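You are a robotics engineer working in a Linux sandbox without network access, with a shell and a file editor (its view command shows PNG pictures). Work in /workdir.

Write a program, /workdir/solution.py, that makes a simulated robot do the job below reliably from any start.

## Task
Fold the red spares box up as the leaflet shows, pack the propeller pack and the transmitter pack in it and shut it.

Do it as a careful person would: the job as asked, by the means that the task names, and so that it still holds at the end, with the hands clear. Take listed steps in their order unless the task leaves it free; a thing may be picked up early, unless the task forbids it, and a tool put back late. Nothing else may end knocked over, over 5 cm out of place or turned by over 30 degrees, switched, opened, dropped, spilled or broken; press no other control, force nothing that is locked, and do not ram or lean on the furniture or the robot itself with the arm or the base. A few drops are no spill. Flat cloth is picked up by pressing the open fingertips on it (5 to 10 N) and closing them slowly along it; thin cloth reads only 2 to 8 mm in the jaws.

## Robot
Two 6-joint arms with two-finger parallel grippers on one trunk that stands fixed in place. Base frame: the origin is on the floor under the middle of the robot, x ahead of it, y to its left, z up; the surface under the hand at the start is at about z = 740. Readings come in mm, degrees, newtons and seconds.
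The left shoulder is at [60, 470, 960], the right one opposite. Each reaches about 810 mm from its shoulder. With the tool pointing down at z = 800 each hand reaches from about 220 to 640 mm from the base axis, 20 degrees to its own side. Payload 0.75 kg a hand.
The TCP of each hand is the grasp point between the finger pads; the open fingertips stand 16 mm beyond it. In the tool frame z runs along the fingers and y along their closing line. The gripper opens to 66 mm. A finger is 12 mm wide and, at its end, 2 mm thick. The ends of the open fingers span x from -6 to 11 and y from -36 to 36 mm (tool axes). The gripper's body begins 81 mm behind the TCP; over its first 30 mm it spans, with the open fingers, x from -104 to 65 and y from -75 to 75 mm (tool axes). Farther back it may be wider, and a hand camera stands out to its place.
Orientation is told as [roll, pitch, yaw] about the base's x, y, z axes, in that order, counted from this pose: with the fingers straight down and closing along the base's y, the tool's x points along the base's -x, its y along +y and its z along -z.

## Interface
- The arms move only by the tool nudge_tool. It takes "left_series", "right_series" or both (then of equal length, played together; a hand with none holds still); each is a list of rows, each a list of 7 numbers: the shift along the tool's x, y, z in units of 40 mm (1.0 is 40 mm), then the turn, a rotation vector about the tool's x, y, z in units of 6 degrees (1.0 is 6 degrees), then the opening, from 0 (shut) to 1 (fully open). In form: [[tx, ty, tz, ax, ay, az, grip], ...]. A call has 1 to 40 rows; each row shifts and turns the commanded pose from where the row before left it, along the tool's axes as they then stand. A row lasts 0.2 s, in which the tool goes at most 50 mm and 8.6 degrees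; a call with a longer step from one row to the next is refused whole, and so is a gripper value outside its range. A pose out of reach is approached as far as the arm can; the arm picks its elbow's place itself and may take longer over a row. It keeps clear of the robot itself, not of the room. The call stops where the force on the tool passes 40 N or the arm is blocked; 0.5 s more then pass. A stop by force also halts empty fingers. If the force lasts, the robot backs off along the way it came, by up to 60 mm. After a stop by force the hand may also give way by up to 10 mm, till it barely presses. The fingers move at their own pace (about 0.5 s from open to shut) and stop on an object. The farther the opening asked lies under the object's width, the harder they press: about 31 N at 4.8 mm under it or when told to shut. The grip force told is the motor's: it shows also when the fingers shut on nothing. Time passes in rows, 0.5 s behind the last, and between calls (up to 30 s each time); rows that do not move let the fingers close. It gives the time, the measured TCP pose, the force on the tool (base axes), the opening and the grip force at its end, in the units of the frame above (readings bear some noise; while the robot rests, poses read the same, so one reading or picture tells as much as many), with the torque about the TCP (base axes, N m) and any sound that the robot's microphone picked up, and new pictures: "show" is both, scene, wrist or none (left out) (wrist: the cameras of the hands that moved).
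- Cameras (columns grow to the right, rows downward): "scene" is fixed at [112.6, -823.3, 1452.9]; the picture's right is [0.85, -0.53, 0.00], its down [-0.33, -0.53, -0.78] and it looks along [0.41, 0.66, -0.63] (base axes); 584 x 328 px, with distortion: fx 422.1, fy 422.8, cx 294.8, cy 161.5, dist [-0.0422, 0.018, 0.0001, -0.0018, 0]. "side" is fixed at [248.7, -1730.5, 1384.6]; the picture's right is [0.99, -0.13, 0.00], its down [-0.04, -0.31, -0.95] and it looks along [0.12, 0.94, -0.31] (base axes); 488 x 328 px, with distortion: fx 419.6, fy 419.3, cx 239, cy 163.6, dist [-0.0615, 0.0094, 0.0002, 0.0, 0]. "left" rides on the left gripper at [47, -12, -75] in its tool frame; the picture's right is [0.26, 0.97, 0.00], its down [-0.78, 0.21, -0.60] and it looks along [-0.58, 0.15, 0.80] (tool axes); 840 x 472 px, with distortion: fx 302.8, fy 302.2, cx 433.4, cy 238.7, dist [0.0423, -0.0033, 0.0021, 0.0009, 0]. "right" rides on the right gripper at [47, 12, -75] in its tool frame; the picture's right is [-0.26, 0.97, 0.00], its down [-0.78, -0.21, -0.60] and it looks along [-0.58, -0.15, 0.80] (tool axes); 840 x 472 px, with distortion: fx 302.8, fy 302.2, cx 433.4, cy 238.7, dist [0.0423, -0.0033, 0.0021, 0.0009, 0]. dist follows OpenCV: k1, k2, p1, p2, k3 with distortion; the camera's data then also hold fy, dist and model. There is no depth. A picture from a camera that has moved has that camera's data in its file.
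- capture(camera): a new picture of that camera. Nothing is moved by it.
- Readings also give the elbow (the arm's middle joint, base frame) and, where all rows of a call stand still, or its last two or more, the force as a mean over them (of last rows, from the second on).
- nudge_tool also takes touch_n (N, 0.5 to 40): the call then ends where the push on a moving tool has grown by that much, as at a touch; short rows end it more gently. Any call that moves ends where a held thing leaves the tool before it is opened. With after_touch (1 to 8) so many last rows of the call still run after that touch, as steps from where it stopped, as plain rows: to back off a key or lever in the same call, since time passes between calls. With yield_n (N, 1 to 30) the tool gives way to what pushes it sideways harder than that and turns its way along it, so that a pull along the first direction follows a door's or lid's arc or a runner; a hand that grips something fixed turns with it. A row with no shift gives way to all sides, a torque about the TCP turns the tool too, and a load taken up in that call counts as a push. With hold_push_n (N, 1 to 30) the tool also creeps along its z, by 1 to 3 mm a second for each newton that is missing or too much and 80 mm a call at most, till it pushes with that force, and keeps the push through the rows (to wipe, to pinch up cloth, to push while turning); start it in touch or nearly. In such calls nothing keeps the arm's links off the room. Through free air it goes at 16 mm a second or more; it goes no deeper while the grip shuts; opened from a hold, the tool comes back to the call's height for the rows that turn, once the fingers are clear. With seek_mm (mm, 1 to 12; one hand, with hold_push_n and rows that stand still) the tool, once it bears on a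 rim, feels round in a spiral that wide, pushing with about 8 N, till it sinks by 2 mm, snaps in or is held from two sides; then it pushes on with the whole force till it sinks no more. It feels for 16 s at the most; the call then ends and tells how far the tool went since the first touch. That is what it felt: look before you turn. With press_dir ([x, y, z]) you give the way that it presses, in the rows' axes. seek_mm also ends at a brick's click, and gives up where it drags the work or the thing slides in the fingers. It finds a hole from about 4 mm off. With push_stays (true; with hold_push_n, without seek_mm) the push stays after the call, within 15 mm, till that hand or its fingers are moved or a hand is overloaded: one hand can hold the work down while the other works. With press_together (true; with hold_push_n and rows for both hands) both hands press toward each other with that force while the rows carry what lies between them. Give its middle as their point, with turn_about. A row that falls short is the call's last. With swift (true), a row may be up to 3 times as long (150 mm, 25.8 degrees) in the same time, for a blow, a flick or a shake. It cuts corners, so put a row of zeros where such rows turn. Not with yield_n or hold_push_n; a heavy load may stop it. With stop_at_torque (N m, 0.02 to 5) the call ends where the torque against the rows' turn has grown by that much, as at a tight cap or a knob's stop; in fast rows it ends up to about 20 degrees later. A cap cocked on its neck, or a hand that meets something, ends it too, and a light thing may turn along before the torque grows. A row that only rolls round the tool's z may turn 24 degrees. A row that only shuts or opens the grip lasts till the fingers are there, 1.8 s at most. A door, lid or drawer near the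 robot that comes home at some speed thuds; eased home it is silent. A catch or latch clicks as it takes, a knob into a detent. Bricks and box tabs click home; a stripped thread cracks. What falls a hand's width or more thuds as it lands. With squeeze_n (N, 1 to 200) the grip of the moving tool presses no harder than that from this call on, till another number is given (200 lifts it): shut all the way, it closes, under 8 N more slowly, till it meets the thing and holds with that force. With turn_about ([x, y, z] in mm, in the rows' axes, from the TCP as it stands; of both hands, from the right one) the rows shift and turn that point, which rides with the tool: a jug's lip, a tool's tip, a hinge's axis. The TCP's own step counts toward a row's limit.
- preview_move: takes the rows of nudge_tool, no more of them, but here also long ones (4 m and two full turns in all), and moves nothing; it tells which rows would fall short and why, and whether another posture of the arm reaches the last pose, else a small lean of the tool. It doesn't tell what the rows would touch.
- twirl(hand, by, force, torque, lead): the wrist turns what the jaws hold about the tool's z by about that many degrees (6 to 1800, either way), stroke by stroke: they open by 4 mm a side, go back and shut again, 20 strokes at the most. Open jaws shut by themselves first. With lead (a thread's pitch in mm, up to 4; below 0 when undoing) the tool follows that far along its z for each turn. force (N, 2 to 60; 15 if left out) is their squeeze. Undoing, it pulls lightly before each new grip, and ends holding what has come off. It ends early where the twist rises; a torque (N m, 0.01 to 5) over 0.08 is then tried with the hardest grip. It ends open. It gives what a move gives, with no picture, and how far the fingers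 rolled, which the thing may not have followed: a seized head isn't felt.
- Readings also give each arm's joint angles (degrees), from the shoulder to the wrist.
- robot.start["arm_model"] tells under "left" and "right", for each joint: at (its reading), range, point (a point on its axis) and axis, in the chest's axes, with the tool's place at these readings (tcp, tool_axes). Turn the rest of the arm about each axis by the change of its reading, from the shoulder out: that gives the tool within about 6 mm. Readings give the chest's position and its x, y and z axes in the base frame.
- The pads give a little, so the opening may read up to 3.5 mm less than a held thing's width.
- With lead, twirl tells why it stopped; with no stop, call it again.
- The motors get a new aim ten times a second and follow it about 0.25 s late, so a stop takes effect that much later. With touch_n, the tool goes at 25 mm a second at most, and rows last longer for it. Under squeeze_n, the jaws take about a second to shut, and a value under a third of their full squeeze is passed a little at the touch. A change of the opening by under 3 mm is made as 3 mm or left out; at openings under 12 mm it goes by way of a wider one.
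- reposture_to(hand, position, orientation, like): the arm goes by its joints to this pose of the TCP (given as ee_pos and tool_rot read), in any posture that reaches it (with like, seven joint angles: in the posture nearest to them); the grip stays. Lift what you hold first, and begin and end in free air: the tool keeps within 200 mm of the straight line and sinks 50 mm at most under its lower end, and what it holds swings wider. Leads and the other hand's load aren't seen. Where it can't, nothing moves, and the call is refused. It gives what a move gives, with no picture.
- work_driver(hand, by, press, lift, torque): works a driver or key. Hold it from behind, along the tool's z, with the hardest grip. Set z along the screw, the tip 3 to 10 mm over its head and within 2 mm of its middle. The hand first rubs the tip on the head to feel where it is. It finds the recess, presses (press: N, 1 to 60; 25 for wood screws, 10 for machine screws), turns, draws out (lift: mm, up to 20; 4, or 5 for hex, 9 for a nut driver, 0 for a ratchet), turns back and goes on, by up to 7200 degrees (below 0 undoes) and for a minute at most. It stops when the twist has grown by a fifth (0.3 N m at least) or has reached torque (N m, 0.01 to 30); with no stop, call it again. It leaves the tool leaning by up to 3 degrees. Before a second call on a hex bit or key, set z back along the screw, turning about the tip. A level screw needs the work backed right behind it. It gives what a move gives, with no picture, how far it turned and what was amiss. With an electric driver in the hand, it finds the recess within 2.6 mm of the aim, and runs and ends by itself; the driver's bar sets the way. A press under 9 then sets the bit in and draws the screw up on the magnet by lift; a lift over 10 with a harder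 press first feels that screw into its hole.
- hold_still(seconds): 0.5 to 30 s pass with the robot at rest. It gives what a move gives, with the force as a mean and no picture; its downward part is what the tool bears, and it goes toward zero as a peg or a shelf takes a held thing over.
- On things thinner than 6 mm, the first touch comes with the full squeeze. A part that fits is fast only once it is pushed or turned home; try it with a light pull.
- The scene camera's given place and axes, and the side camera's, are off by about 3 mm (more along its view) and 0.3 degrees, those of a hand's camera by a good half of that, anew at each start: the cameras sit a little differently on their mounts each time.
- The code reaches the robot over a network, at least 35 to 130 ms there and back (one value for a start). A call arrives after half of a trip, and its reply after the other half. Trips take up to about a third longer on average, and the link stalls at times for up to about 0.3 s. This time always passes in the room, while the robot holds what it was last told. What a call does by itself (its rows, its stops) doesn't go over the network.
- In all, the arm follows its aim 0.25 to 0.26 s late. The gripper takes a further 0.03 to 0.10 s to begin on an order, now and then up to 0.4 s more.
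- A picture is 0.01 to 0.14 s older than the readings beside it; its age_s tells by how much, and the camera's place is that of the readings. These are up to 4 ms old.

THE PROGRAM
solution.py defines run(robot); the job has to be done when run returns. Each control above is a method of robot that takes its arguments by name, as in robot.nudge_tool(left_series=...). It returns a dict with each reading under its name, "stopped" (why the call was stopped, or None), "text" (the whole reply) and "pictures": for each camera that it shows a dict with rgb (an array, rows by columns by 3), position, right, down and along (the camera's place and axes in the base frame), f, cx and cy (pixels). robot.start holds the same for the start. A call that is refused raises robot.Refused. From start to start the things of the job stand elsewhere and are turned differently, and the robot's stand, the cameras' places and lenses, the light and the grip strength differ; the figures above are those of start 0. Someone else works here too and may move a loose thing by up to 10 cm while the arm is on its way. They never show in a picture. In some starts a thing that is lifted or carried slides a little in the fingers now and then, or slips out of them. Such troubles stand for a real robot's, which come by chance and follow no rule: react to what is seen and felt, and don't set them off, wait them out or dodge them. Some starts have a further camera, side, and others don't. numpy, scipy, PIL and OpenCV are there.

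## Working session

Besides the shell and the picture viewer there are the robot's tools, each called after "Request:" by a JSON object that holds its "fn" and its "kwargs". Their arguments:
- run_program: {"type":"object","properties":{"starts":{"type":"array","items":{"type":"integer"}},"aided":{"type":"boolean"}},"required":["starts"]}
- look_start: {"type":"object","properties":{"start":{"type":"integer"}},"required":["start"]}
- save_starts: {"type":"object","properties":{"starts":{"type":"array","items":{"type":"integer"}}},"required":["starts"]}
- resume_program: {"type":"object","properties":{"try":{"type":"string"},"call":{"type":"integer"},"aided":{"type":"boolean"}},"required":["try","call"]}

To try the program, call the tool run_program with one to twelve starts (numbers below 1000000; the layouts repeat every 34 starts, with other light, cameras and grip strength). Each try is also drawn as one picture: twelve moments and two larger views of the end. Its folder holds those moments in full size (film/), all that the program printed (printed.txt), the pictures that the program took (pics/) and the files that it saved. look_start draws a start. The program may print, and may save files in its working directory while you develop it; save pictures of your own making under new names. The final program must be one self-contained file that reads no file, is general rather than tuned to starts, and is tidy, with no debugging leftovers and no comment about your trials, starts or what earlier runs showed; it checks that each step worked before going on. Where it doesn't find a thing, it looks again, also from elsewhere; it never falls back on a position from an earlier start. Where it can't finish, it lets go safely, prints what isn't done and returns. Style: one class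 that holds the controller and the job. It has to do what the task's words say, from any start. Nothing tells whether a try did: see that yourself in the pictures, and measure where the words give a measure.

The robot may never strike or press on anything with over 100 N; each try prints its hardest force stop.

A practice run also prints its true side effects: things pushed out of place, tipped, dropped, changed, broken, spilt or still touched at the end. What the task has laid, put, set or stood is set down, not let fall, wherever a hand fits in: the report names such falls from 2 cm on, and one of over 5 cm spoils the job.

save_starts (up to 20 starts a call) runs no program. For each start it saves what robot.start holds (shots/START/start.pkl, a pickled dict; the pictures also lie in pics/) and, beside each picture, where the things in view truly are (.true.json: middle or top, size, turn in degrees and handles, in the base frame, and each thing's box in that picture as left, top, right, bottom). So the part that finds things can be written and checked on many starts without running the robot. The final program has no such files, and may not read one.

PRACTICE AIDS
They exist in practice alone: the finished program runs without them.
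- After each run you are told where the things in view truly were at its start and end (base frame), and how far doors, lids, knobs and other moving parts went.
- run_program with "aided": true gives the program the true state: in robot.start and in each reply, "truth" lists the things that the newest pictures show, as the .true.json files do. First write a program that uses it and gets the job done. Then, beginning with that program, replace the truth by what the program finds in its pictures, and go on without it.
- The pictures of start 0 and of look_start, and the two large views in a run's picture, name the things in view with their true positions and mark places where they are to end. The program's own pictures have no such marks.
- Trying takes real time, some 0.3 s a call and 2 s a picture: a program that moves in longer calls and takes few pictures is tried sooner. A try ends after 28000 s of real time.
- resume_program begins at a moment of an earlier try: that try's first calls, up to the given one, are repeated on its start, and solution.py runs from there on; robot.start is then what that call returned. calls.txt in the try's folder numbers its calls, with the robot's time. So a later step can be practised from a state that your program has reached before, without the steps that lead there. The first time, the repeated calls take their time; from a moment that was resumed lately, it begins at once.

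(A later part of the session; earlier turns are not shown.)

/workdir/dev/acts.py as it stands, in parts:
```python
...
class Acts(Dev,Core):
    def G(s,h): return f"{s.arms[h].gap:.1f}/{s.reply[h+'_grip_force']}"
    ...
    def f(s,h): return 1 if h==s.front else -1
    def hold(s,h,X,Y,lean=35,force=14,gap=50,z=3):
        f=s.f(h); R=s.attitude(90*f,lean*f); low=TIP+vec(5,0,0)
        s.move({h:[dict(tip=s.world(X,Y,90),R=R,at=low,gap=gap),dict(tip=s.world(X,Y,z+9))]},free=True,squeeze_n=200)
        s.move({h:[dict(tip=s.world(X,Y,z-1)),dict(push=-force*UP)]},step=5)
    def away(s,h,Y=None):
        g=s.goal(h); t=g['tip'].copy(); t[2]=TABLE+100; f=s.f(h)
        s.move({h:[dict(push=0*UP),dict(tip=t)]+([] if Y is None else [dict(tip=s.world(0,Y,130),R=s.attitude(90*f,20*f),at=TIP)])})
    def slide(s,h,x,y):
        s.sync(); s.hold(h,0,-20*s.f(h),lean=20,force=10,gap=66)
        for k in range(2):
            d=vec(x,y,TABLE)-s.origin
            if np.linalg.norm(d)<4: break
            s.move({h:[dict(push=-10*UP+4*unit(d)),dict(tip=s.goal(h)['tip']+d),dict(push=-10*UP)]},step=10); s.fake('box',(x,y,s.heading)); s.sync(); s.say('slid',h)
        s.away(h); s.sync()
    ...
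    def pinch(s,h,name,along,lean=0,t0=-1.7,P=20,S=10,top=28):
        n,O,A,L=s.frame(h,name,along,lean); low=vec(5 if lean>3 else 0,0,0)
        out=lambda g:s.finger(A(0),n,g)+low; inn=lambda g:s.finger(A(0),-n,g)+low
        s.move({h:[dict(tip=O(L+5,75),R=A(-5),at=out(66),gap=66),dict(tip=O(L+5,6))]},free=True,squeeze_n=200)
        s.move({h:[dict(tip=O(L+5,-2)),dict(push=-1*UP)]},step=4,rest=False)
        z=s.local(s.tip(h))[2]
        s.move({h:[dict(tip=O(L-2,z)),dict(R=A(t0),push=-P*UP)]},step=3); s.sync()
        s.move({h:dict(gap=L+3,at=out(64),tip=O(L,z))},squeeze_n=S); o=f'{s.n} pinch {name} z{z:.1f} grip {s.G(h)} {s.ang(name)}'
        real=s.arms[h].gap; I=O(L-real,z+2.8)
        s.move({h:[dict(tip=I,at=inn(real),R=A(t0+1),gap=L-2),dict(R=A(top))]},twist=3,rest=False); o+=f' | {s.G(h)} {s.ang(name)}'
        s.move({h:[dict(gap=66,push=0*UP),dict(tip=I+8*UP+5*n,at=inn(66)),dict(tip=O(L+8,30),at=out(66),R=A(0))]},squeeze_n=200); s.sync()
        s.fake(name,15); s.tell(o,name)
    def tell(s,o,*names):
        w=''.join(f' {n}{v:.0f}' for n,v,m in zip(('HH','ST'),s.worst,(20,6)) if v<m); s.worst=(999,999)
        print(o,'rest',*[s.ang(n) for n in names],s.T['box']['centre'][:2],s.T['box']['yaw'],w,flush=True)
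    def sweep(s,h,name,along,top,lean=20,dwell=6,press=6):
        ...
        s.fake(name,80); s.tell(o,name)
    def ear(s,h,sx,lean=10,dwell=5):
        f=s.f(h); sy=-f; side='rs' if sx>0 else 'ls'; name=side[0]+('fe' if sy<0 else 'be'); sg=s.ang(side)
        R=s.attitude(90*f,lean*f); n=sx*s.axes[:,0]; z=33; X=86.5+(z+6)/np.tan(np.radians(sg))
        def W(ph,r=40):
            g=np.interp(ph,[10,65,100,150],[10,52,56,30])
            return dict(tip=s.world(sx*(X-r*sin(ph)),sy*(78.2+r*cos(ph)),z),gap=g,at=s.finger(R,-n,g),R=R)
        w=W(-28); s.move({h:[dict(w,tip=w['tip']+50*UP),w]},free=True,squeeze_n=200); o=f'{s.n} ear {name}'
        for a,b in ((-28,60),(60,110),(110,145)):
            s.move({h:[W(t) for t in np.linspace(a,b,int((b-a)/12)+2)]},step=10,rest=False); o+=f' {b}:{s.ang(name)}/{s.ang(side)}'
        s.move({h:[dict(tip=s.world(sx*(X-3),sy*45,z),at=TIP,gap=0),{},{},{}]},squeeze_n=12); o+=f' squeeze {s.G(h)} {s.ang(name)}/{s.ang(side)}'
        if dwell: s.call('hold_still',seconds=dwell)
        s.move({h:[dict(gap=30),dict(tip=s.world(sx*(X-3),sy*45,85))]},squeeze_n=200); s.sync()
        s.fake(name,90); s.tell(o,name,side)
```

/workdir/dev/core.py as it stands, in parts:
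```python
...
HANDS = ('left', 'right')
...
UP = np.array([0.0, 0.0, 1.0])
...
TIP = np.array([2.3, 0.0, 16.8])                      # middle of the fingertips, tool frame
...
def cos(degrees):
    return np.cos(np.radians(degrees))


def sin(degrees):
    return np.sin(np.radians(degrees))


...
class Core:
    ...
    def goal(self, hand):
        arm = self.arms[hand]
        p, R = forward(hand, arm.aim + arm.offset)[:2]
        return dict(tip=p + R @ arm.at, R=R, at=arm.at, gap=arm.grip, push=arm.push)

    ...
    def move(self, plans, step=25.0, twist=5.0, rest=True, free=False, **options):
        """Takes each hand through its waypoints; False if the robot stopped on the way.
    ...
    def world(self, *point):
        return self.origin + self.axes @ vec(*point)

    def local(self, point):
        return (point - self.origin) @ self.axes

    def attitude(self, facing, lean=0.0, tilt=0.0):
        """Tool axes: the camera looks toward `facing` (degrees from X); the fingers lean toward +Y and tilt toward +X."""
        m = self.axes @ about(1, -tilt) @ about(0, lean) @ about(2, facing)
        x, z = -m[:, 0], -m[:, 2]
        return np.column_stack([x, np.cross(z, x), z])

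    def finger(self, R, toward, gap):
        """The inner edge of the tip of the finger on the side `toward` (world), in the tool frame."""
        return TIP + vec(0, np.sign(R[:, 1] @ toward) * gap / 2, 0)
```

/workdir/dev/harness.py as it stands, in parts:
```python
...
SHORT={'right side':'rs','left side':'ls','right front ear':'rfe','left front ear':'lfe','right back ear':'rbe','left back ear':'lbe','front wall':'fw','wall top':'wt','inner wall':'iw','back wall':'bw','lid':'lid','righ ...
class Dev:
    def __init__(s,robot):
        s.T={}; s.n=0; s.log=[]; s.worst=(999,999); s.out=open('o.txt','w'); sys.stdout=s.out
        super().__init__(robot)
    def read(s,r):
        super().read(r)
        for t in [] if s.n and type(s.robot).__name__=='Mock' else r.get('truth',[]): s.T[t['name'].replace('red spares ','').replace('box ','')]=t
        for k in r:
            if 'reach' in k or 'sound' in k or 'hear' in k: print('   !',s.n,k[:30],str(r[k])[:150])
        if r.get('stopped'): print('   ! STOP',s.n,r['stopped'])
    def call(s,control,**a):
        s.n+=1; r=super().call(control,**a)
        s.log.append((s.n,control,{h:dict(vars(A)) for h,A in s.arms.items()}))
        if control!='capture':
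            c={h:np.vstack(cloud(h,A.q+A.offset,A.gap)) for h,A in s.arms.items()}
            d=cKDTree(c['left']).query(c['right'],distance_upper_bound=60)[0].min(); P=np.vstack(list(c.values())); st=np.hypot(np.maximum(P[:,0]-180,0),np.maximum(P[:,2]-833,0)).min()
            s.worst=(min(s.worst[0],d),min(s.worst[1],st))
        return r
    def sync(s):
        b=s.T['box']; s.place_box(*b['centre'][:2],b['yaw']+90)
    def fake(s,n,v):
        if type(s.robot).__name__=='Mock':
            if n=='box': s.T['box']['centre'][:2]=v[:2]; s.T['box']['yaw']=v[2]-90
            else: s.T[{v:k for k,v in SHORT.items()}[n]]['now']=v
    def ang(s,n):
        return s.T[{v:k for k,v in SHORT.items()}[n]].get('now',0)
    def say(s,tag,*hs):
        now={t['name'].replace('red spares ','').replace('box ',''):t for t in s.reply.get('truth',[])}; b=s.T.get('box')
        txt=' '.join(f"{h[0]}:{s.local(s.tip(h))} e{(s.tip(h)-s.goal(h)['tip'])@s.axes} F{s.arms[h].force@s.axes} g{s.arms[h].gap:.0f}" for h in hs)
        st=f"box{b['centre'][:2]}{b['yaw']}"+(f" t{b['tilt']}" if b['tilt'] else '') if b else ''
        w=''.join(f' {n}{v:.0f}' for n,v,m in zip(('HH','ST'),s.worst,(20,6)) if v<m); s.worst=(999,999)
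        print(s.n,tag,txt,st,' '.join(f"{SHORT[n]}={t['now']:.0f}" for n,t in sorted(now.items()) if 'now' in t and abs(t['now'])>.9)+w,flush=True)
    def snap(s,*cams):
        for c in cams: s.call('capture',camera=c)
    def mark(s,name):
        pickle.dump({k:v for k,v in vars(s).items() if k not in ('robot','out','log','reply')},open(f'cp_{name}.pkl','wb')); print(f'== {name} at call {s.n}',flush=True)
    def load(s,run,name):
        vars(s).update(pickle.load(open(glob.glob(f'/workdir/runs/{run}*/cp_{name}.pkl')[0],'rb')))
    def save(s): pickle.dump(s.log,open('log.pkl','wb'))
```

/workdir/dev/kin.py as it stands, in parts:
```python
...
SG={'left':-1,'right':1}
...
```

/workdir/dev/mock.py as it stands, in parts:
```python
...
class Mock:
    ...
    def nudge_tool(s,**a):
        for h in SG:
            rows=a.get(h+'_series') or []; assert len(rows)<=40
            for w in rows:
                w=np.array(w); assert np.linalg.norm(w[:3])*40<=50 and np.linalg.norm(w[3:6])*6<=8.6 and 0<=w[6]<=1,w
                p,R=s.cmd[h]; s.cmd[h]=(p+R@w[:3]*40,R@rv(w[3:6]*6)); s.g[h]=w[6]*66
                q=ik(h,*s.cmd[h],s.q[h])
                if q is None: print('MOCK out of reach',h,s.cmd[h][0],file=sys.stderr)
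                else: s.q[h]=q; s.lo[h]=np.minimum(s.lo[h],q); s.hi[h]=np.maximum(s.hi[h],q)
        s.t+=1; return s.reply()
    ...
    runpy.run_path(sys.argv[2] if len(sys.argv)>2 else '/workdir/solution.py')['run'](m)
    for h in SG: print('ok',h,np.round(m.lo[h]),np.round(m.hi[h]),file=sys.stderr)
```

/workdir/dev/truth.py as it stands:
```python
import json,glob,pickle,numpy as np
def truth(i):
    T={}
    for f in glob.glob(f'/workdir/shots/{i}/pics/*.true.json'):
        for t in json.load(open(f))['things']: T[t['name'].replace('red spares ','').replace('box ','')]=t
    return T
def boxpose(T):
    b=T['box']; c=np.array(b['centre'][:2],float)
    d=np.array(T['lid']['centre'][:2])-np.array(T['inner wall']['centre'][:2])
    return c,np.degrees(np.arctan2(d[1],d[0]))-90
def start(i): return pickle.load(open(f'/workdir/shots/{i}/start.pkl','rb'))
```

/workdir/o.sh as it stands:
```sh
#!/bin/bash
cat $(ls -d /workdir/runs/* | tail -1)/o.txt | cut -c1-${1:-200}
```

```bash
cd /workdir && python3 - <<'E'
s=open('dev/harness.py').read()
s=s.replace("""        if r.get('stopped'): print('   ! STOP',s.n,r['stopped'])
""","""        if r.get('stopped'): print('   ! STOP',s.n,r['stopped'])
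        if getattr(s,'strict',True) and s.n and (r.get('stopped') or any('reach' in k for k in r)): s.say('abort',*HANDS); s.save(); raise Abort
""")
s=s.replace("class Dev:","""class Abort(Exception): pass
def guarded(f):
    def run(robot):
        try: f(robot)
        except Abort: pass
    return run
class Dev:""")
open('dev/harness.py','w').write(s)
s=open('dev/acts.py').read()
s=s.replace("s.move({h:[dict(gap=66,push=0*UP),dict(tip=I+8*UP+5*n,at=inn(66)),","s.move({h:[dict(push=0*UP),dict(tip=I+6*UP+2*n),dict(gap=66,tip=I+12*UP+5*n,at=inn(66)),")
s=s.replace("sg=s.ang(side)\n","sg=max(s.ang(side),60)\n")
open('dev/acts.py','w').write(s)
E
cat > solution.py <<'E'
import sys; sys.path.insert(0,'/workdir/dev')
from acts import *
@guarded
def run(robot):
    s=Acts(robot); s.load('023','ls'); F,B=s.front,s.back
    s.slide(B,396,-80)
    for name in ('rs',):
        s.pinch(B,name,50,lean=8); s.hold(F,0,-55); s.sweep(B,name,45,140); s.away(F,-170); s.away(B); s.mark(name)
    s.slide(B,365,-70)
    s.hold(F,0,-60)
    for sx in (-1,1): s.ear(B,sx,lean=15)
    s.away(F,-170); s.away(B,150); s.snap('scene'); s.say('end'); s.mark('back'); s.save()
E
python3 dev/mock.py 17; grep 'HH[0-9]*\|ST[0-9]*' /tmp/mock/o.txt | cut -c1-150
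```

```text
MOCK out of reach right [307.3  39.6 922.1]
MOCK out of reach right [316.   28.8 925.3]
MOCK out of reach right [310.1  47.4 920.6]
MOCK out of reach right [304.1  66.1 916. ]
MOCK out of reach right [298.3  84.8 911.7]
MOCK out of reach right [292.5 103.6 907.5]
MOCK out of reach right [286.7 122.5 903.4]
MOCK out of reach right [269.1 121.6 870.8]
MOCK out of reach right [260.2 119.8 850. ]
MOCK out of reach right [251.3 117.9 829.2]
MOCK out of reach right [251.3 117.9 829.2]
MOCK out of reach right [251.3 117.9 829.2]
MOCK out of reach right [258.7 115.2 835.7]
MOCK out of reach right [247.7 119.  824.7]
MOCK out of reach right [247.1 118.2 821.2]
MOCK out of reach right [246.2 118.5 820.7]
MOCK out of reach right [257.9 116.  835.3]
MOCK out of reach right [260.2 115.2 838.5]
MOCK out of reach right [262.4 114.7 841.5]
MOCK out of reach right [264.2 114.4 844.5]
MOCK out of reach right [265.5 114.4 847.3]
MOCK out of reach right [266.6 114.5 850.1]
MOCK out of reach right [267.6 114.7 852.8]
MOCK out of reach right [268.7 114.8 855.6]
MOCK out of reach right [269.7 115.  858.3]
MOCK out of reach right [270.8 115.2 861.1]
MOCK out of reach right [271.9 115.4 863.8]
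MOCK out of reach right [272.9 115.6 866.6]
MOCK out of reach right [274.  115.7 869.3]
MOCK out of reach right [275.  115.9 872.1]
MOCK out of reach right [276.1 116.1 874.8]
MOCK out of reach right [277.2 116.3 877.6]
MOCK out of reach right [278.2 116.5 880.3]
MOCK out of reach right [279.3 116.6 883.1]
MOCK out of reach right [280.3 116.8 885.8]
MOCK out of reach right [281.4 117.  888.6]
MOCK out of reach right [282.5 117.2 891.3]
MOCK out of reach right [283.5 117.4 894. ]
MOCK out of reach right [284.6 117.6 896.8]
MOCK out of reach right [285.7 117.7 899.5]
MOCK out of reach right [286.7 117.9 902.3]
MOCK out of reach right [287.8 118.1 905. ]
MOCK out of reach right [288.9 118.3 907.8]
MOCK out of reach right [289.9 118.5 910.5]
MOCK out of reach right [291.  118.6 913.3]
MOCK out of reach right [292.  118.8 916. ]
MOCK out of reach right [293.1 119.  918.8]
MOCK out of reach right [294.2 119.2 921.5]
MOCK out of reach right [295.3 119.4 924.3]
MOCK out of reach right [296.3 119.5 927. ]
MOCK out of reach right [297.4 119.7 929.8]
MOCK out of reach right [298.5 119.9 932.5]
MOCK out of reach right [299.5 120.1 935.3]
MOCK out of reach right [300.6 120.2 938. ]
MOCK out of reach right [301.7 120.4 940.8]
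MOCK out of reach right [302.7 120.6 943.5]
MOCK out of reach right [303.8 120.8 946.3]
MOCK out of reach right [304.9 121.  949. ]
MOCK out of reach right [305.9 121.1 951.8]
MOCK out of reach right [307.  121.3 954.5]
MOCK out of reach right [308.1 121.5 957.3]
MOCK out of reach right [309.2 121.7 960.1]
MOCK out of reach right [310.2 121.8 962.8]
MOCK out of reach right [311.3 122.  965.6]
MOCK out of reach right [312.4 122.2 968.3]
MOCK out of reach right [313.4 122.4 971.1]
MOCK out of reach right [314.5 122.5 973.8]
MOCK out of reach right [315.6 122.7 976.6]
MOCK out of reach right [316.7 122.9 979.3]
MOCK out of reach right [317.7 123.1 982.1]
MOCK out of reach right [318.8 123.2 984.9]
MOCK out of reach right [309.4 122.9 969. ]
MOCK out of reach right [306.1 123.1 965.8]
MOCK out of reach right [302.9 123.2 962.7]
MOCK out of reach right [299.7 123.4 959.6]
MOCK out of reach right [296.5 123.5 956.5]
MOCK out of reach right [296.5 123.5 956.5]
MOCK out of reach right [296.5 123.5 956.5]
MOCK out of reach right [298.1 124.6 961.2]
MOCK out of reach right [299.5 128.8 965.5]
MOCK out of reach right [299.5 128.8 965.5]
MOCK out of reach right [299.5 128.8 965.5]
MOCK out of reach right [298.  127.7 960.9]
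MOCK out of reach right [298.3 133.1 965.2]
MOCK out of reach right [298.6 135.6 965.4]
MOCK out of reach right [301.3 137.1 966.9]
MOCK out of reach right [296.5 133.4 957.5]
MOCK out of reach right [297.6 131.9 959. ]
MOCK out of reach right [298.6 130.3 960.4]
MOCK out of reach right [299.6 128.5 961.7]
MOCK out of reach right [300.6 126.7 962.9]
MOCK out of reach right [301.4 124.8 964.1]
MOCK out of reach right [302.2 122.8 965.1]
MOCK out of reach right [303.  120.9 966.1]
MOCK out of reach right [303.7 118.8 966.9]
MOCK out of reach right [304.3 116.8 967.7]
MOCK out of reach right [307.2 116.9 971. ]
MOCK out of reach right [310.2 117.1 974.3]
MOCK out of reach right [313.1 117.2 977.6]
MOCK out of reach right [316.  117.4 980.9]
MOCK out of reach right [318.8 117.7 984.3]
MOCK out of reach right [ 328.   122.8 1002.8]
MOCK out of reach right [ 327.2  134.1 1007.5]
MOCK out of reach right [317.2 131.2 982.2]
MOCK out of reach right [300.8 129.8 946. ]
MOCK out of reach right [291.1 128.4 923.9]
MOCK out of reach right [281.9 126.7 903. ]
MOCK out of reach right [273.2 125.  883.3]
MOCK out of reach right [265.1 123.3 864.8]
MOCK out of reach right [257.5 121.8 847.4]
MOCK out of reach right [257.5 121.8 847.4]
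MOCK out of reach right [257.5 121.8 847.4]
MOCK out of reach right [264.6 119.3 854.2]
MOCK out of reach right [265.6 119.1 860.3]
MOCK out of reach right [263.7 119.3 860.9]
MOCK out of reach right [261.3 119.2 861.3]
MOCK out of reach right [241.5 118.7 827.9]
MOCK out of reach right [241.5 118.7 827.9]
MOCK out of reach right [241.5 118.7 827.9]
MOCK out of reach right [249.5 117.3 833.5]
MOCK out of reach right [245.2 109.7 829.1]
MOCK out of reach right [257.1 104.8 844.7]
MOCK out of reach right [258.8 101.9 848.6]
MOCK out of reach right [260.4  99.  852.4]
MOCK out of reach right [262.   96.3 856.2]
MOCK out of reach right [263.6  95.  859.7]
MOCK out of reach right [265.   93.9 862.9]
MOCK out of reach right [265.   93.9 862.9]
MOCK out of reach right [266.2  92.4 866. ]
MOCK out of reach right [267.3  90.5 868.6]
MOCK out of reach right [268.1  88.2 870.8]
MOCK out of reach right [269.   85.6 873.5]
MOCK out of reach right [269.7  83.1 875.8]
MOCK out of reach right [270.1  80.7 877.5]
MOCK out of reach right [260.9  79.  866.5]
MOCK out of reach right [261.1  74.8 867.5]
MOCK out of reach right [261.1  74.8 867.5]
MOCK out of reach right [260.2  70.  866.8]
MOCK out of reach right [259.1  65.5 865.5]
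MOCK out of reach right [257.6  61.2 863.6]
MOCK out of reach right [255.9  57.3 861.1]
MOCK out of reach right [254.7  52.6 858.4]
MOCK out of reach right [261.5  61.2 869.8]
MOCK out of reach right [262.7  67.  872.5]
MOCK out of reach right [264.5  71.9 874.6]
MOCK out of reach right [265.   78.4 875.5]
MOCK out of reach right [264.8  84.7 874.6]
MOCK out of reach right [266.7  89.3 880.8]
MOCK out of reach right [269.4  92.6 887.3]
MOCK out of reach right [272.1  95.9 893.8]
MOCK out of reach right [274.9  99.2 900.3]
MOCK out of reach right [274.9  99.2 900.3]
MOCK out of reach right [274.9  99.2 900.3]
MOCK out of reach right [273.6  97.2 895.8]
MOCK out of reach right [274.9  99.2 900.3]
MOCK out of reach right [285.6  97.9 915.7]
MOCK out of reach right [290.8  99.5 928.7]
MOCK out of reach right [290.8  99.5 928.7]
MOCK out of reach right [290.8  99.5 928.7]
MOCK out of reach right [284.6 100.1 921.7]
MOCK out of reach right [288.7  76.7 914.1]
MOCK out of reach right [295.   54.4 911.4]
MOCK out of reach right [318.3  38.4 901.1]
MOCK out of reach right [327.2  41.2 923.7]
MOCK out of reach right [327.2  41.2 923.7]
MOCK out of reach right [327.2  41.2 923.7]
MOCK out of reach right [320.4  41.7 914.7]
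MOCK out of reach right [251.5  66.9 922.7]
MOCK out of reach right [243.4  90.2 922.2]
MOCK out of reach right [235.4 113.5 921.8]
MOCK out of reach right [227.  136.4 921.6]
MOCK out of reach right [219.2 159.7 921.4]
MOCK out of reach right [202.9 159.1 890.5]
MOCK out of reach right [192.6 156.7 868.2]
MOCK out of reach right [192.6 156.7 868.2]
MOCK out of reach right [192.6 156.7 868.2]
MOCK out of reach right [198.5 153.8 873. ]
MOCK out of reach right [190.6 158.1 867.3]
MOCK out of reach right [192.  147.7 870.4]
MOCK out of reach right [190.6 140.2 871.6]
MOCK out of reach right [190.4 132.4 872.4]
MOCK out of reach right [191.5 127.  872.4]
MOCK out of reach right [194.2 124.  871.6]
MOCK out of reach right [199.  123.  869.8]
MOCK out of reach right [204.  121.5 868. ]
MOCK out of reach right [209.9 121.1 865.6]
MOCK out of reach right [209.9 121.1 865.6]
MOCK out of reach right [215.9 120.2 863.3]
MOCK out of reach right [222.3 118.8 860.9]
MOCK out of reach right [228.9 118.6 858.4]
MOCK out of reach right [235.5 119.6 855.7]
MOCK out of reach right [241.9 118.7 853.2]
MOCK out of reach right [241.9 118.7 853.2]
MOCK out of reach right [248.8 119.  850.4]
MOCK out of reach right [254.9 120.8 847.9]
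MOCK out of reach right [259.9 123.8 845.6]
MOCK out of reach right [265.4 127.3 855.2]
MOCK out of reach right [265.4 127.3 855.2]
MOCK out of reach right [265.4 127.3 855.2]
MOCK out of reach right [265.4 127.3 855.2]
MOCK out of reach right [265.4 127.3 855.2]
MOCK out of reach right [265.4 127.3 855.2]
MOCK out of reach right [262.7 126.7 850.3]
MOCK out of reach right [265.4 127.3 855.2]
MOCK out of reach right [276.4 127.5 872.7]
MOCK out of reach right [282.6 129.4 888.6]
MOCK out of reach right [288.9 131.3 904.5]
MOCK out of reach right [288.9 131.3 904.5]
MOCK out of reach right [288.9 131.3 904.5]
MOCK out of reach right [282.4 131.9 897.7]
MOCK out of reach right [288.9 131.3 904.5]
MOCK out of reach right [294.3 132.9 918.3]
MOCK out of reach right [273.5 120.  928.6]
MOCK out of reach right [258.6 105.9 940.8]
MOCK out of reach right [243.8  91.7 953. ]
MOCK out of reach right [229.   77.7 965.4]
MOCK out of reach right [214.4  63.6 977.9]
MOCK out of reach right [203.9  45.8 993.4]
MOCK out of reach right [203.9  45.8 993.4]
MOCK out of reach right [203.9  45.8 993.4]
ok left [ 26.   4.  86. -12.  39.  30.] [ 35.  21. 109.   0.  87.  42.]
ok right [61. 21. 15. -4. 73. 59.] [ 75.  68.  93.   4. 112.  74.]
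```

Request:
{"fn": "resume_program", "kwargs": {"try": "runs/023_start17", "call": 23, "aided": true}}

```text
start 17: the program ran to its end; ended at 167 s after 38 calls; force stops 1, the hardest at 40 N; side effects: kit box right back ear is still touched; picture: runs/024_start17/film.png
truly, at the start (base frame, mm): red spares box middle [361.0, -15.0, 741.0], turned 180.0 degrees; propeller pack middle [392.0, 272.0, 749.0], turned -150.0 degrees; red spares box inside top [361.0, -17.0, 743.0], turned 180.0 degrees; transmitter pack middle [654.0, 157.0, 749.0], turned 97.0 degrees; red spares box right side middle [249.0, -15.0, 741.0], turned to 0.0 degrees (shut 90.0, open 0.0); red spares box right back ear middle [249.0, -122.0, 741.0], turned to 0.0 degrees (shut 90.0, open 0.0); red spares box back wall middle [361.0, -122.0, 741.0], turned to -0.0 degrees (shut 90.0, open 0.0); red spares box right front ear middle [249.0, 93.0, 741.0], turned to -0.0 degrees (shut 90.0, open 0.0); red spares box front wall middle [361.0, 92.0, 741.0], turned to -0.0 degrees (shut 90.0, open 0.0); red spares box right lid wing middle [259.0, -227.0, 741.0], turned to 0.0 degrees (shut 90.0, open 0.0); red spares box lid middle [361.0, -224.0, 741.0], turned to 0.0 degrees (shut 90.0, open 0.0); red spares box wall top middle [361.0, 121.0, 741.0], turned to -0.0 degrees (shut 90.0, open 0.0); red spares box left side middle [473.0, -15.0, 741.0], turned to 0.0 degrees (shut 90.0, open 0.0); red spares box left back ear middle [473.0, -122.0, 741.0], turned to 0.0 degrees (shut 90.0, open 0.0); red spares box inner wall middle [361.0, 150.0, 741.0], turned to -0.0 degrees (shut 90.0, open 0.0); red spares box left front ear middle [473.0, 92.0, 741.0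], turned to -0.0 degrees (shut 90.0, open 0.0)
truly, at the end (base frame, mm): red spares box middle [370.0, -63.0, 744.0], turned -179.0 degrees; propeller pack middle [392.0, 272.0, 749.0], turned -150.0 degrees; red spares box inside top [370.0, -64.0, 746.0], turned -179.0 degrees; transmitter pack middle [654.0, 157.0, 749.0], turned 97.0 degrees; red spares box right back ear middle [307.0, -164.0, 768.0], turned to 34.4 degrees (shut 90.0, open 0.0); red spares box front wall middle [369.0, 45.0, 741.0], turned to 1.9 degrees (shut 90.0, open 0.0); red spares box wall top middle [369.0, 74.0, 742.0], turned to 0.7 degrees (shut 90.0, open 0.0); red spares box right front ear middle [288.0, 45.0, 765.0], turned to -0.5 degrees (shut 90.0, open 0.0); red spares box right side middle [290.0, -63.0, 769.0], turned to 103.9 degrees (shut 90.0, open 0.0); red spares box left front ear middle [461.0, 47.0, 766.0], turned to -1.2 degrees (shut 90.0, open 0.0); red spares box back wall middle [372.0, -170.0, 744.0], turned to -8.1 degrees (shut 90.0, open 0.0); red spares box inner wall middle [368.0, 102.0, 742.0], turned to 0.0 degrees (shut 90.0, open 0.0); red spares box left side middle [461.0, -61.0, 769.0], turned to 80.0 degrees (shut 90.0, open 0.0); red spares box right lid wing middle [271.0, -276.0, 742.0], turned to 0.3 degrees (shut 90.0, open 0.0); red spares box lid middle [373.0, -271.0, 741.0], turned to 6.2 degrees (shut 90.0, open 0.0); red spares box left back ear middle [462.0, -167.0, 773.0], turned to 0.7 degrees (shut 90.0, open 0.0)
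truly, parts that move: red spares box right side turns from 90 (shut) to 0 (open) degrees: 0 at the start, 0 to 120.2 on the way, 103.9 at the end; red spares box right back ear turns from 90 (shut) to 0 (open) degrees: 0 at the start, 0 to 34.4 on the way, 34.4 at the end; red spares box back wall turns from 90 (shut) to 0 (open) degrees: -0 at the start, -8.1 to 0.2 on the way, -8.1 at the end; red spares box right front ear turns from 90 (shut) to 0 (open) degrees: -0 at the start, -0.5 to -0 on the way, -0.5 at the end; red spares box front wall turns from 90 (shut) to 0 (open) degrees: -0 at the start, -0 to 1.9 on the way, 1.9 at the end; red spares box right lid wing turns from 90 (shut) to 0 (open) degrees: 0 at the start, 0 to 0.3 on the way, 0.3 at the end; red spares box lid turns from 90 (shut) to 0 (open) degrees: 0 at the start, -0.1 to 6.2 on the way, 6.2 at the end; red spares box wall top turns from 90 (shut) to 0 (open) degrees: -0 at the start, -0 to 0.7 on the way, 0.7 at the end
```

```bash
cd /workdir && ./o.sh 170
```

```text
26 slid r:[-0.2 20.6  1.7] e[ 4.2 -0.1 -0.3] F[4.7 2.5 8.5] g66 box[392.0, -79.0]176.0 lbe=-1 lfe=-1 ls=80
27 slid r:[-0.8 21.   1.6] e[ 4.  -0.7 -0.4] F[ 2.2 -0.7  7.7] g66 box[396.0, -79.0]175.0 lbe=-1 lfe=-1 ls=80
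32 pinch rs z-0.9 grip 59.2/9.1 0.3 | 53.5/8.2 33.2 rest 12.0 [400.0, -82.0] 175.0 
40   top r:[54.6 43.1 29.8] e[-1.2 -1.9  0.9] F[ 1.4 -2.7  2.8] g18 box[413.0, -77.0]179.0 lbe=-1 lfe=-1 ls=79 rs=120
37 sweep rs 50:31.8 100:78.5 140:120.2 rest 70.0 [413.0, -77.0] 179.0 
== rs at call 44
47 slid r:[ 3.6 19.1  1.8] e[ 0.7  4.2 -0.2] F[-2.1  0.8  6.8] g66 box[367.0, -75.0]-178.0 lbe=-1 lfe=-1 ls=79 rs=70
48 slid r:[ 4.6 18.   1.7] e[ 0.8  4.1 -0.3] F[-2.2 -0.8  7.2] g66 box[366.0, -71.0]-178.0 lbe=-1 lfe=-1 ls=79 rs=69
52 ear lbe 60:15.7/116.3 110:0.2/132.2 145:0.7/115.0 squeeze 0.0/16.4 0.7/94.7 rest 0.7 80.0 [364.0, -69.0] -179.0 
   ! STOP 61 stopped in row 4 (right hand): the force on the tool passed its limit at 40 N (the readings are from after the stop); the commanded pose is now the measured 
61 abort l:[ -7.8 -64.8   5.8] e[-6.9 -5.9  3.8] F[-1.3 -2.   4.3] g49 r:[ 60.9 103.   33.7] e[-2.7 38.5  0.7] F[-0.8 -2.3  6.2] g54 box[370.0, -63.0]-179.0 t2 bw=-8 fw=2
```

```bash
cd /workdir && python3 - <<'E'
s=open('dev/mock.py').read()
s=s.replace("if q is None: print('MOCK out of reach',h,s.cmd[h][0],file=sys.stderr)","if q is None: s.far.append((s.t,h,s.cmd[h][0].round()))")
s=s.replace("s.t=0;","s.t=0; s.far=[];")
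s=s.replace("    for h in SG: print('ok'","    if m.far: print('OUT OF REACH',len(m.far),m.far[0],m.far[-1],file=sys.stderr)\n    for h in SG: print('ok'")
open('dev/mock.py','w').write(s)
s=open('dev/harness.py').read()
s=s.replace("""name}.pkl')[0],'rb')))""","""name}.pkl')[0],'rb')))
        if type(s.robot).__name__=='Mock':
            for h,A in s.arms.items(): s.robot.cmd[h]=A.command; s.robot.q[h]=A.q.copy(); s.robot.lo[h]=A.q.copy(); s.robot.hi[h]=A.q.copy()""")
open('dev/harness.py','w').write(s)
s=open('dev/acts.py').read()
s=s[:s.index("    def ear(")]+'''    def ear(s,h,sx,lean=0,dwell=6,top=142,flip=False,r=42,z=30):
        f=s.f(h); sy=-f; side='rs' if sx>0 else 'ls'; name=side[0]+('fe' if sy<0 else 'be'); sg=max(s.ang(side),60)
        X=86.5+45/np.tan(np.radians(sg))
        def W(ph,X=86.5):
            return dict(tip=s.world(sx*(X-r*sin(ph)),sy*(78.2+r*cos(ph)),z),at=TIP,R=s.attitude(90*f+sx*sy*ph+180*flip))
        w=W(0,X); s.move({h:[dict(w,tip=w['tip']+55*UP,gap=36),w]},free=True,squeeze_n=200); o=f'{s.n} ear {name}'
        s.move({h:[dict(gap=0),{},{},W(0)]}); o+=f' grip {s.G(h)}'
        for a,b in ((0,50),(50,100),(100,top)):
            s.move({h:[W(t) for t in np.linspace(a,b,int((b-a)/7)+2)]},step=10,twist=7,rest=b==top); o+=f' {b}:{s.ang(name)}/{s.ang(side)} {s.G(h)}'
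        s.say('  top',h)
        if dwell: s.call('hold_still',seconds=dwell)
        s.move({h:[W(t) for t in np.linspace(top,85,9)]+[dict(gap=24),{},dict(tip=W(85)['tip']+55*UP)]},twist=7); s.sync()
        s.fake(name,85); s.tell(o,name,side)
'''
s=s.replace("def hold(s,h,X,Y,lean=35,force=14","def hold(s,h,X,Y,lean=35,force=19")
open('dev/acts.py','w').write(s)
E
cat > solution.py <<'E'
import sys; sys.path.insert(0,'/workdir/dev')
from acts import *
@guarded
def run(robot):
    s=Acts(robot); s.load('024','rs'); F,B=s.front,s.back
    s.slide(B,365,-60)
    s.hold(F,0,-110,lean=20,force=14)
    s.ear(B,-1); s.ear(B,1,flip=True)
    s.away(F,-170); s.away(B,150); s.snap('scene'); s.say('end'); s.mark('back')
    s.slide(F,365,50); s.away(F,-170); s.hold(B,0,110,lean=20,force=14)
    s.ear(F,-1); s.ear(F,1,flip=True)
    s.away(F,-200); s.away(B,150); s.snap('scene'); s.say('end'); s.mark('ears'); s.save()
E
python3 dev/mock.py 17 2>&1 | tail -4; grep 'HH[0-9]*\|ST[0-9]*' /tmp/mock/o.txt | cut -c1-150
```

```text
ok left [ 26.   6.  63.  -4.  33. -85.] [ 58.  54. 119.  22.  65. 143.]
ok right [ 32.   7.  76.   1.  29. -75.] [ 56.  43. 122.  27.  63. 145.]
62   top r:[59.6 42.3 36.5] e[-1.1 -2.8  6.5] F[0. 0. 0.] g0 box[365, -60]179.0  HH4
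58 ear rbe grip 0.0/0.0 50:0.2/69.9 0.0/0.0 100:0.2/69.9 0.0/0.0 142:0.2/69.9 0.0/0.0 rest 85 69.9 [365, -60] 179.0  HH4
86   top l:[ 60.5 -43.7  35.2] e[-0.2  1.4  5.2] F[0. 0. 0.] g0 box[365, 50]179.0  HH7
82 ear rfe grip 0.0/0.1 50:0.0/69.9 0.0/0.1 100:0.0/69.9 0.0/0.1 142:0.0/69.9 0.0/0.1 rest 85 69.9 [365, 50] 179.0  HH7
```

```bash
cd /workdir && sed -i 's/110,lean=20,force=14/120,lean=32,force=14/g' solution.py && python3 dev/mock.py 17 2>&1 | tail -4; grep 'HH[0-9]*\|ST[0-9]*' /tmp/mock/o.txt | cut -c1-150
```

```text
ok left [ 26.   6.  63.  -4.  28. -96.] [ 58.  54. 119.  51.  65. 143.]
ok right [ 32.   7.  76.   1.  24. -99.] [ 56.  43. 122.  61.  63. 145.]
```

Request:
{"fn": "resume_program", "kwargs": {"try": "runs/024_start17", "call": 44, "aided": true}}

```text
start 17: the program ran to its end; ended at 287 s after 49 calls; force stops 0; side effects: none; picture: runs/025_start17/film.png
truly, at the start (base frame, mm): red spares box middle [361.0, -15.0, 741.0], turned 180.0 degrees; propeller pack middle [392.0, 272.0, 749.0], turned -150.0 degrees; red spares box inside top [361.0, -17.0, 743.0], turned 180.0 degrees; transmitter pack middle [654.0, 157.0, 749.0], turned 97.0 degrees; red spares box right side middle [249.0, -15.0, 741.0], turned to 0.0 degrees (shut 90.0, open 0.0); red spares box right back ear middle [249.0, -122.0, 741.0], turned to 0.0 degrees (shut 90.0, open 0.0); red spares box back wall middle [361.0, -122.0, 741.0], turned to -0.0 degrees (shut 90.0, open 0.0); red spares box right front ear middle [249.0, 93.0, 741.0], turned to -0.0 degrees (shut 90.0, open 0.0); red spares box front wall middle [361.0, 92.0, 741.0], turned to -0.0 degrees (shut 90.0, open 0.0); red spares box right lid wing middle [259.0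, -227.0, 741.0], turned to 0.0 degrees (shut 90.0, open 0.0); red spares box lid middle [361.0, -224.0, 741.0], turned to 0.0 degrees (shut 90.0, open 0.0); red spares box wall top middle [361.0, 121.0, 741.0], turned to -0.0 degrees (shut 90.0, open 0.0); red spares box left side middle [473.0, -15.0, 741.0], turned to 0.0 degrees (shut 90.0, open 0.0); red spares box left back ear middle [473.0, -122.0, 741.0], turned to 0.0 degrees (shut 90.0, open 0.0); red spares box inner wall middle [361.0, 150.0, 741.0], turned to -0.0 degrees (shut 90.0, open 0.0); red spares box left front ear middle [473.0, 92.0, 741.0], turned to -0.0 degrees (shut 90.0, open 0.0)
truly, at the end (base frame, mm): red spares box middle [367.0, 46.0, 742.0], turned -177.0 degrees; propeller pack middle [392.0, 279.0, 749.0], turned -156.0 degrees; red spares box inside top [367.0, 44.0, 743.0], turned -177.0 degrees; transmitter pack middle [654.0, 157.0, 749.0], turned 97.0 degrees; red spares box inner wall middle [357.0, 210.0, 742.0], turned to -0.0 degrees (shut 90.0, open 0.0); red spares box right back ear middle [303.0, -40.0, 775.0], turned to 83.2 degrees (shut 90.0, open 0.0); red spares box left back ear middle [434.0, -32.0, 771.0], turned to 83.4 degrees (shut 90.0, open 0.0); red spares box back wall middle [373.0, -61.0, 742.0], turned to -0.0 degrees (shut 90.0, open 0.0); red spares box lid middle [379.0, -163.0, 741.0], turned to 0.0 degrees (shut 90.0, open 0.0); red spares box wall top middle [358.0, 182.0, 742.0], turned to 0.5 degrees (shut 90.0, open 0.0); red spares box front wall middle [360.0, 153.0, 742.0], turned to 0.2 degrees (shut 90.0, open 0.0); red spares box left front ear middle [424.0, 131.0, 771.0], turned to 83.2 degrees (shut 90.0, open 0.0); red spares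 box right front ear middle [294.0, 123.0, 775.0], turned to 83.6 degrees (shut 90.0, open 0.0); red spares box right lid wing middle [278.0, -172.0, 742.0], turned to 0.1 degrees (shut 90.0, open 0.0); red spares box left lid wing middle [481.0, -160.0, 742.0], turned to 0.1 degrees (shut 90.0, open 0.0); red spares box lid flap middle [385.0, -260.0, 742.0], turned to 0.0 degrees (shut 90.0, open 0.0)
truly, parts that move: red spares box right side turns from 90 (shut) to 0 (open) degrees: 0 at the start, 0 to 120.2 on the way, 70.4 at the end; red spares box right back ear turns from 90 (shut) to 0 (open) degrees: 0 at the start, 0 to 142.5 on the way, 83.2 at the end; red spares box back wall turns from 90 (shut) to 0 (open) degrees: -0 at the start, -0.3 to 0.2 on the way, -0 at the end; red spares box right front ear turns from 90 (shut) to 0 (open) degrees: -0 at the start, -0 to 142.1 on the way, 83.6 at the end; red spares box front wall turns from 90 (shut) to 0 (open) degrees: -0 at the start, -0.1 to 0.4 on the way, 0.2 at the end; red spares box right lid wing turns from 90 (shut) to 0 (open) degrees: 0 at the start, 0 to 0.1 on the way, 0.1 at the end; red spares box lid turns from 90 (shut) to 0 (open) degrees: 0 at the start, -0.2 to 0.5 on the way, 0 at the end; red spares box wall top turns from 90 (shut) to 0 (open) degrees: -0 at the start, -0 to 0.6 on the way, 0.5 at the end
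```

```bash
cd /workdir && ./o.sh 200
```

```text
47 slid r:[ 4.5 18.6  1.9] e[ 0.7  4.8 -0.1] F[-1.   0.   5.9] g66 box[368.0, -66.0]-178.0 lbe=-1 lfe=-1 ls=79 rs=70
48 slid r:[ 4.9 18.7  1.6] e[ 0.1  5.9 -0.4] F[ 0.5  4.6 10.4] g66 box[366.0, -61.0]-178.0 lbe=-1 lfe=-1 ls=79 rs=69
56   top r:[-63.4  50.1  30.3] e[-2.7  5.   0.3] F[2.9 5.7 0. ] g2 box[366.0, -60.0]-178.0 lbe=143 lfe=-1 ls=90 rs=69
52 ear lbe grip 1.8/33.7 50:49.5/90.4 1.8/33.3 100:99.8/90.0 1.8/33.4 142:142.7/89.9 1.8/33.0 rest 84.0 80.2 [366.0, -60.0] -178.0 
63   top r:[60.4 43.8 32.3] e[-0.3 -1.3  2.3] F[-0.8 -2.5  1.4] g2 box[365.0, -60.0]-178.0 lbe=84 lfe=-1 ls=80 rbe=142 rs=90
59 ear rbe grip 1.8/32.9 50:50.9/90.5 1.8/33.1 100:100.4/90.3 1.8/32.9 142:142.5/90.1 1.8/33.3 rest 83.9 70.2 [365.0, -60.0] -178.0 
68 end  box[366.0, -61.0]-178.0 lbe=84 lfe=-1 rbe=84
== back at call 68
71 slid l:[  1.4 -38.9   4.9] e[2.8 2.  2.9] F[2.2 0.9 6.2] g64 box[365.0, 29.0]-177.0 lbe=84 ls=80 rbe=83 rs=70
72 slid l:[  0.9 -42.8   4.6] e[2.3 2.2 2.6] F[0.4 2.5 9.2] g64 box[366.0, 46.0]-176.0 lbe=84 ls=80 rbe=83 rs=69
81   top l:[-61.4 -44.   32.4] e[-0.7  1.1  2.4] F[-3.   5.6  1.7] g2 box[367.0, 46.0]-177.0 lbe=84 lfe=141 ls=90 rbe=83 rs=69
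77 ear lfe grip 1.8/33.0 50:49.9/90.0 1.8/33.0 100:99.4/90.2 1.8/33.1 142:141.4/89.8 1.8/33.1 rest 83.3 80.5 [367.0, 46.0] -177.0 
88   top l:[ 61.  -43.6  31.9] e[0.4 1.5 1.9] F[ 2.3 -3.8 -0.2] g2 box[367.0, 45.0]-177.0 lbe=84 lfe=83 rbe=83 rfe=142 rs=91
84 ear rfe grip 1.8/33.1 50:51.1/90.4 1.8/33.0 100:100.1/90.3 1.8/32.8 142:142.1/90.6 1.8/32.6 rest 83.7 70.4 [367.0, 45.0] -177.0 
93 end  box[367.0, 46.0]-177.0 lbe=83 lfe=83 rbe=83 rfe=84
== ears at call 93
```

```bash
cd /workdir && cat >> dev/acts.py <<'E'
    def angs(s,*ns): return '/'.join(f'{s.ang(n):.0f}' for n in ns)
    def chain(s,h,path,names,tag,Y0=-81.5,X=0,toward=1,**opt):
        for p in path:
            if p=='dwell': s.call('hold_still',seconds=5); continue
            y,z,lean,g=p[:4]; R=s.attitude(180,lean)
            s.move({h:dict(tip=s.world(X,Y0+y,z),R=R,gap=g,at=s.finger(R,toward*s.axes[:,1],g))},step=7,twist=3,rest=False,**opt)
            print(' ',s.n,tag,p,s.angs(*names),'e',(s.tip(h)-s.goal(h)['tip'])@s.axes,s.G(h),s.local(vec(*s.T['box']['centre']))[:2])
            if len(p)>4: s.snap('scene')
E
cat > solution.py <<'E'
import sys; sys.path.insert(0,'/workdir/dev')
from acts import *
@guarded
def run(robot):
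    s=Acts(robot); s.load('025','ears'); F,B=s.front,s.back
    s.slide(B,365,0); s.away(B,150)
    s.pinch(F,'iw',0); print(s.angs('fw','wt','iw'))
    s.hold(B,0,35,lean=30,force=16); s.sync(); s.mark('iw')
    N=('fw','wt','iw','rs','ls','rfe','lfe')
    R=s.attitude(180,40); s.move({F:[dict(tip=s.world(0,-200,40),R=R,gap=0,at=TIP),dict(tip=s.world(0,-198,4))]},free=True)
    s.chain(F,[(-104,4,40,0),(-98,20,40,0),(-86,40,40,0),(-64,66,40,0),(-36,80,40,0,1),(-30,55,40,0),(-24,33,40,0),(-10,38,40,0),(3,40,40,0,1),'dwell'],N,'up'); s.mark('fw')
    s.chain(F,[(-6,55,35,0),(-4,72,30,0),(10,83,25,20),(26,76,22,50),(38,64,20,55,1),(41,55,20,48),(39,42,18,44),(32,29,12,36,1),(22,21,6,25),(12,18,2,14),(5,18,0,0,1)],N,'roll')
    s.move({F:[dict(gap=25,at=TIP,tip=s.world(0,-78,18)),dict(tip=s.world(0,-78,90))]}); s.away(B,150); s.sync(); s.snap('scene',F); s.say('end'); s.mark('rolled'); s.save()
E
python3 dev/mock.py 17 2>&1 | tail -4; grep 'HH[0-9]*\|ST[0-9]*' /tmp/mock/o.txt | cut -c1-150
```

```text
ok left [ 25.   6.  75. -20.  28. -78.] [ 55.  51. 128.  87.  80.  61.]
ok right [ 38.  14.  67.  16.  29. -85.] [ 54.  52. 106.  47.  54. -48.]
137 end  box[365, 0]-177.0  HH2
```

Request:
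{"fn": "resume_program", "kwargs": {"try": "runs/025_start17", "call": 93, "aided": true}}

```text
start 17: the program ran to its end; ended at 365 s after 44 calls; force stops 0; side effects: none; picture: runs/026_start17/film.png
truly, at the start (base frame, mm): red spares box middle [361.0, -15.0, 741.0], turned 180.0 degrees; propeller pack middle [392.0, 272.0, 749.0], turned -150.0 degrees; red spares box inside top [361.0, -17.0, 743.0], turned 180.0 degrees; transmitter pack middle [654.0, 157.0, 749.0], turned 97.0 degrees; red spares box right side middle [249.0, -15.0, 741.0], turned to 0.0 degrees (shut 90.0, open 0.0); red spares box right back ear middle [249.0, -122.0, 741.0], turned to 0.0 degrees (shut 90.0, open 0.0); red spares box back wall middle [361.0, -122.0, 741.0], turned to -0.0 degrees (shut 90.0, open 0.0); red spares box right front ear middle [249.0, 93.0, 741.0], turned to -0.0 degrees (shut 90.0, open 0.0); red spares box front wall middle [361.0, 92.0, 741.0], turned to -0.0 degrees (shut 90.0, open 0.0); red spares box right lid wing middle [259.0, -227.0, 741.0], turned to 0.0 degrees (shut 90.0, open 0.0); red spares box lid middle [361.0, -224.0, 741.0], turned to 0.0 degrees (shut 90.0, open 0.0); red spares box wall top middle [361.0, 121.0, 741.0], turned to -0.0 degrees (shut 90.0, open 0.0); red spares box left side middle [473.0, -15.0, 741.0], turned to 0.0 degrees (shut 90.0, open 0.0); red spares box left back ear middle [473.0, -122.0, 741.0], turned to 0.0 degrees (shut 90.0, open 0.0); red spares box inner wall middle [361.0, 150.0, 741.0], turned to -0.0 degrees (shut 90.0, open 0.0); red spares box left front ear middle [473.0, 92.0, 741.0], turned to -0.0 degrees (shut 90.0, open 0.0)
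truly, at the end (base frame, mm): red spares box middle [365.0, -13.0, 741.0], turned -177.0 degrees; propeller pack middle [392.0, 279.0, 749.0], turned -156.0 degrees; red spares box inside top [365.0, -15.0, 743.0], turned -177.0 degrees; transmitter pack middle [654.0, 157.0, 749.0], turned 97.0 degrees; red spares box left front ear middle [423.0, 72.0, 772.0], turned to 82.6 degrees (shut 90.0, open 0.0); red spares box right front ear middle [293.0, 65.0, 775.0], turned to 83.0 degrees (shut 90.0, open 0.0); red spares box front wall middle [359.0, 94.0, 742.0], turned to 0.0 degrees (shut 90.0, open 0.0); red spares box wall top middle [358.0, 123.0, 742.0], turned to 5.3 degrees (shut 90.0, open 0.0); red spares box inner wall middle [357.0, 151.0, 745.0], turned to 1.5 degrees (shut 90.0, open 0.0); red spares box left side middle [455.0, -9.0, 767.0], turned to 80.2 degrees (shut 90.0, open 0.0); red spares box left back ear middle [432.0, -94.0, 771.0], turned to 77.7 degrees (shut 90.0, open 0.0); red spares box right back ear middle [300.0, -100.0, 775.0], turned to 78.3 degrees (shut 90.0, open 0.0); red spares box right side middle [269.0, -18.0, 766.0], turned to 70.0 degrees (shut 90.0, open 0.0); red spares box back wall middle [370.0, -120.0, 741.0], turned to -0.0 degrees (shut 90.0, open 0.0); red spares box lid middle [375.0, -222.0, 741.0], turned to 0.0 degrees (shut 90.0, open 0.0); red spares box left lid wing middle [476.0, -221.0, 742.0], turned to 0.1 degrees (shut 90.0, open 0.0)
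truly, parts that move: red spares box right side turns from 90 (shut) to 0 (open) degrees: 0 at the start, 0 to 90.6 on the way, 70 at the end; red spares box right back ear turns from 90 (shut) to 0 (open) degrees: 0 at the start, 0 to 142.5 on the way, 78.3 at the end; red spares box back wall turns from 90 (shut) to 0 (open) degrees: -0 at the start, -0.3 to 0.2 on the way, -0 at the end; red spares box right front ear turns from 90 (shut) to 0 (open) degrees: -0 at the start, -0 to 142.1 on the way, 83 at the end; red spares box front wall turns from 90 (shut) to 0 (open) degrees: -0 at the start, -0.9 to 0.4 on the way, 0 at the end; red spares box right lid wing turns from 90 (shut) to 0 (open) degrees: 0 at the start, 0 to 0.1 on the way, 0.1 at the end; red spares box lid turns from 90 (shut) to 0 (open) degrees: 0 at the start, -0.2 to 0.5 on the way, 0 at the end; red spares box wall top turns from 90 (shut) to 0 (open) degrees: -0 at the start, -0 to 20.2 on the way, 5.3 at the end
```

```bash
cd /workdir && ./o.sh 200
```

```text
96 slid r:[ 2.3 22.3  1.7] e[ 4.2  0.2 -0.3] F[ 0.7 -1.3  6. ] g64 box[363.0, 2.0]-177.0 lbe=83 lfe=83 ls=80 rbe=83 rfe=83 rs=70
102 pinch iw z1.3 grip 61.5/8.5 -0.0 | 59.2/8.8 15.2 rest 0.6 [364.0, -12.0] -177.0 
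-1/3/1
== iw at call 106
  108 up (-104, 4, 40, 0) -0/2/-1/70/80/83/83 e [ 0.3 -4.7 -2.6] 0.0/25.8 [ 1.  -0.1]
  109 up (-98, 20, 40, 0) 0/10/5/70/80/83/83 e [-1.  -8.1 -6.2] 0.0/25.9 [0.1 1. ]
  110 up (-86, 40, 40, 0) -0/5/2/70/80/83/83 e [ 0.  -1.2 -3.8] 0.0/25.7 [0.1 1. ]
  111 up (-64, 66, 40, 0) -0/5/2/70/80/83/83 e [ 0.  -1.1 -3.4] 0.0/25.6 [0.1 2. ]
  112 up (-36, 80, 40, 0, 1) -0/5/2/70/80/83/83 e [ 1.2 -1.7 -4.7] 0.0/25.4 [0.1 2. ]
  114 up (-30, 55, 40, 0) -0/5/2/70/80/83/83 e [ 0.9 -1.8 -1.3] 0.0/25.8 [1.1 1.9]
  115 up (-24, 33, 40, 0) -0/5/2/70/80/83/83 e [ 0.6 -1.1 -1.8] 0.0/26.3 [1.1 1.9]
  116 up (-10, 38, 40, 0) -0/5/2/70/80/83/83 e [ 1.1 -1.1 -1.8] 0.0/25.7 [1.1 1.9]
  117 up (3, 40, 40, 0, 1) -0/5/2/70/80/83/83 e [-0.2 -1.8 -1.9] 0.0/25.7 [1.1 1.9]
== fw at call 119
  120 roll (-6, 55, 35, 0) -0/5/2/70/80/83/83 e [ 0.4 -0.8 -2.3] 0.0/25.9 [1.1 1.9]
  121 roll (-4, 72, 30, 0) -0/5/2/70/80/83/83 e [-0.3 -1.1 -2.6] 0.0/26.1 [1.1 1.9]
  122 roll (10, 83, 25, 20) -0/5/2/70/80/83/83 e [-1.5 -0.6 -1.2] 19.8/0.0 [1.1 1.9]
  123 roll (26, 76, 22, 50) -0/5/2/70/80/83/83 e [ 0.  -0.8 -1.7] 49.8/0.0 [1.1 1.9]
  124 roll (38, 64, 20, 55, 1) -0/5/2/70/80/83/83 e [-0.7 -1.4 -1.3] 55.8/0.0 [1.1 1.9]
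  126 roll (41, 55, 20, 48) -0/5/2/70/80/83/83 e [-0.2 -1.7 -2.4] 47.8/0.0 [1.1 1.9]
  127 roll (39, 42, 18, 44) -0/5/2/70/80/83/83 e [ 0.6 -1.  -1.9] 43.8/0.1 [1.1 1.9]
  128 roll (32, 29, 12, 36, 1) -0/5/2/70/80/83/83 e [ 0.6 -0.7 -1.8] 35.8/0.1 [1.1 1.9]
  130 roll (22, 21, 6, 25) -0/5/2/70/80/83/83 e [ 0.2 -0.2 -1.6] 24.8/0.0 [1.1 1.9]
  131 roll (12, 18, 2, 14) -0/5/2/70/80/83/83 e [ 0.4 -1.  -1.7] 13.8/0.1 [1.1 1.9]
  132 roll (5, 18, 0, 0, 1) -0/5/2/70/80/83/83 e [-0.4 -1.8 -1.5] 0.0/25.9 [1.1 1.9]
137 end  box[365.0, -13.0]-177.0 iw=2 lbe=78 lfe=83 ls=80 rbe=78 rfe=83 rs=70 wt=5 HH7
== rolled at call 137
```

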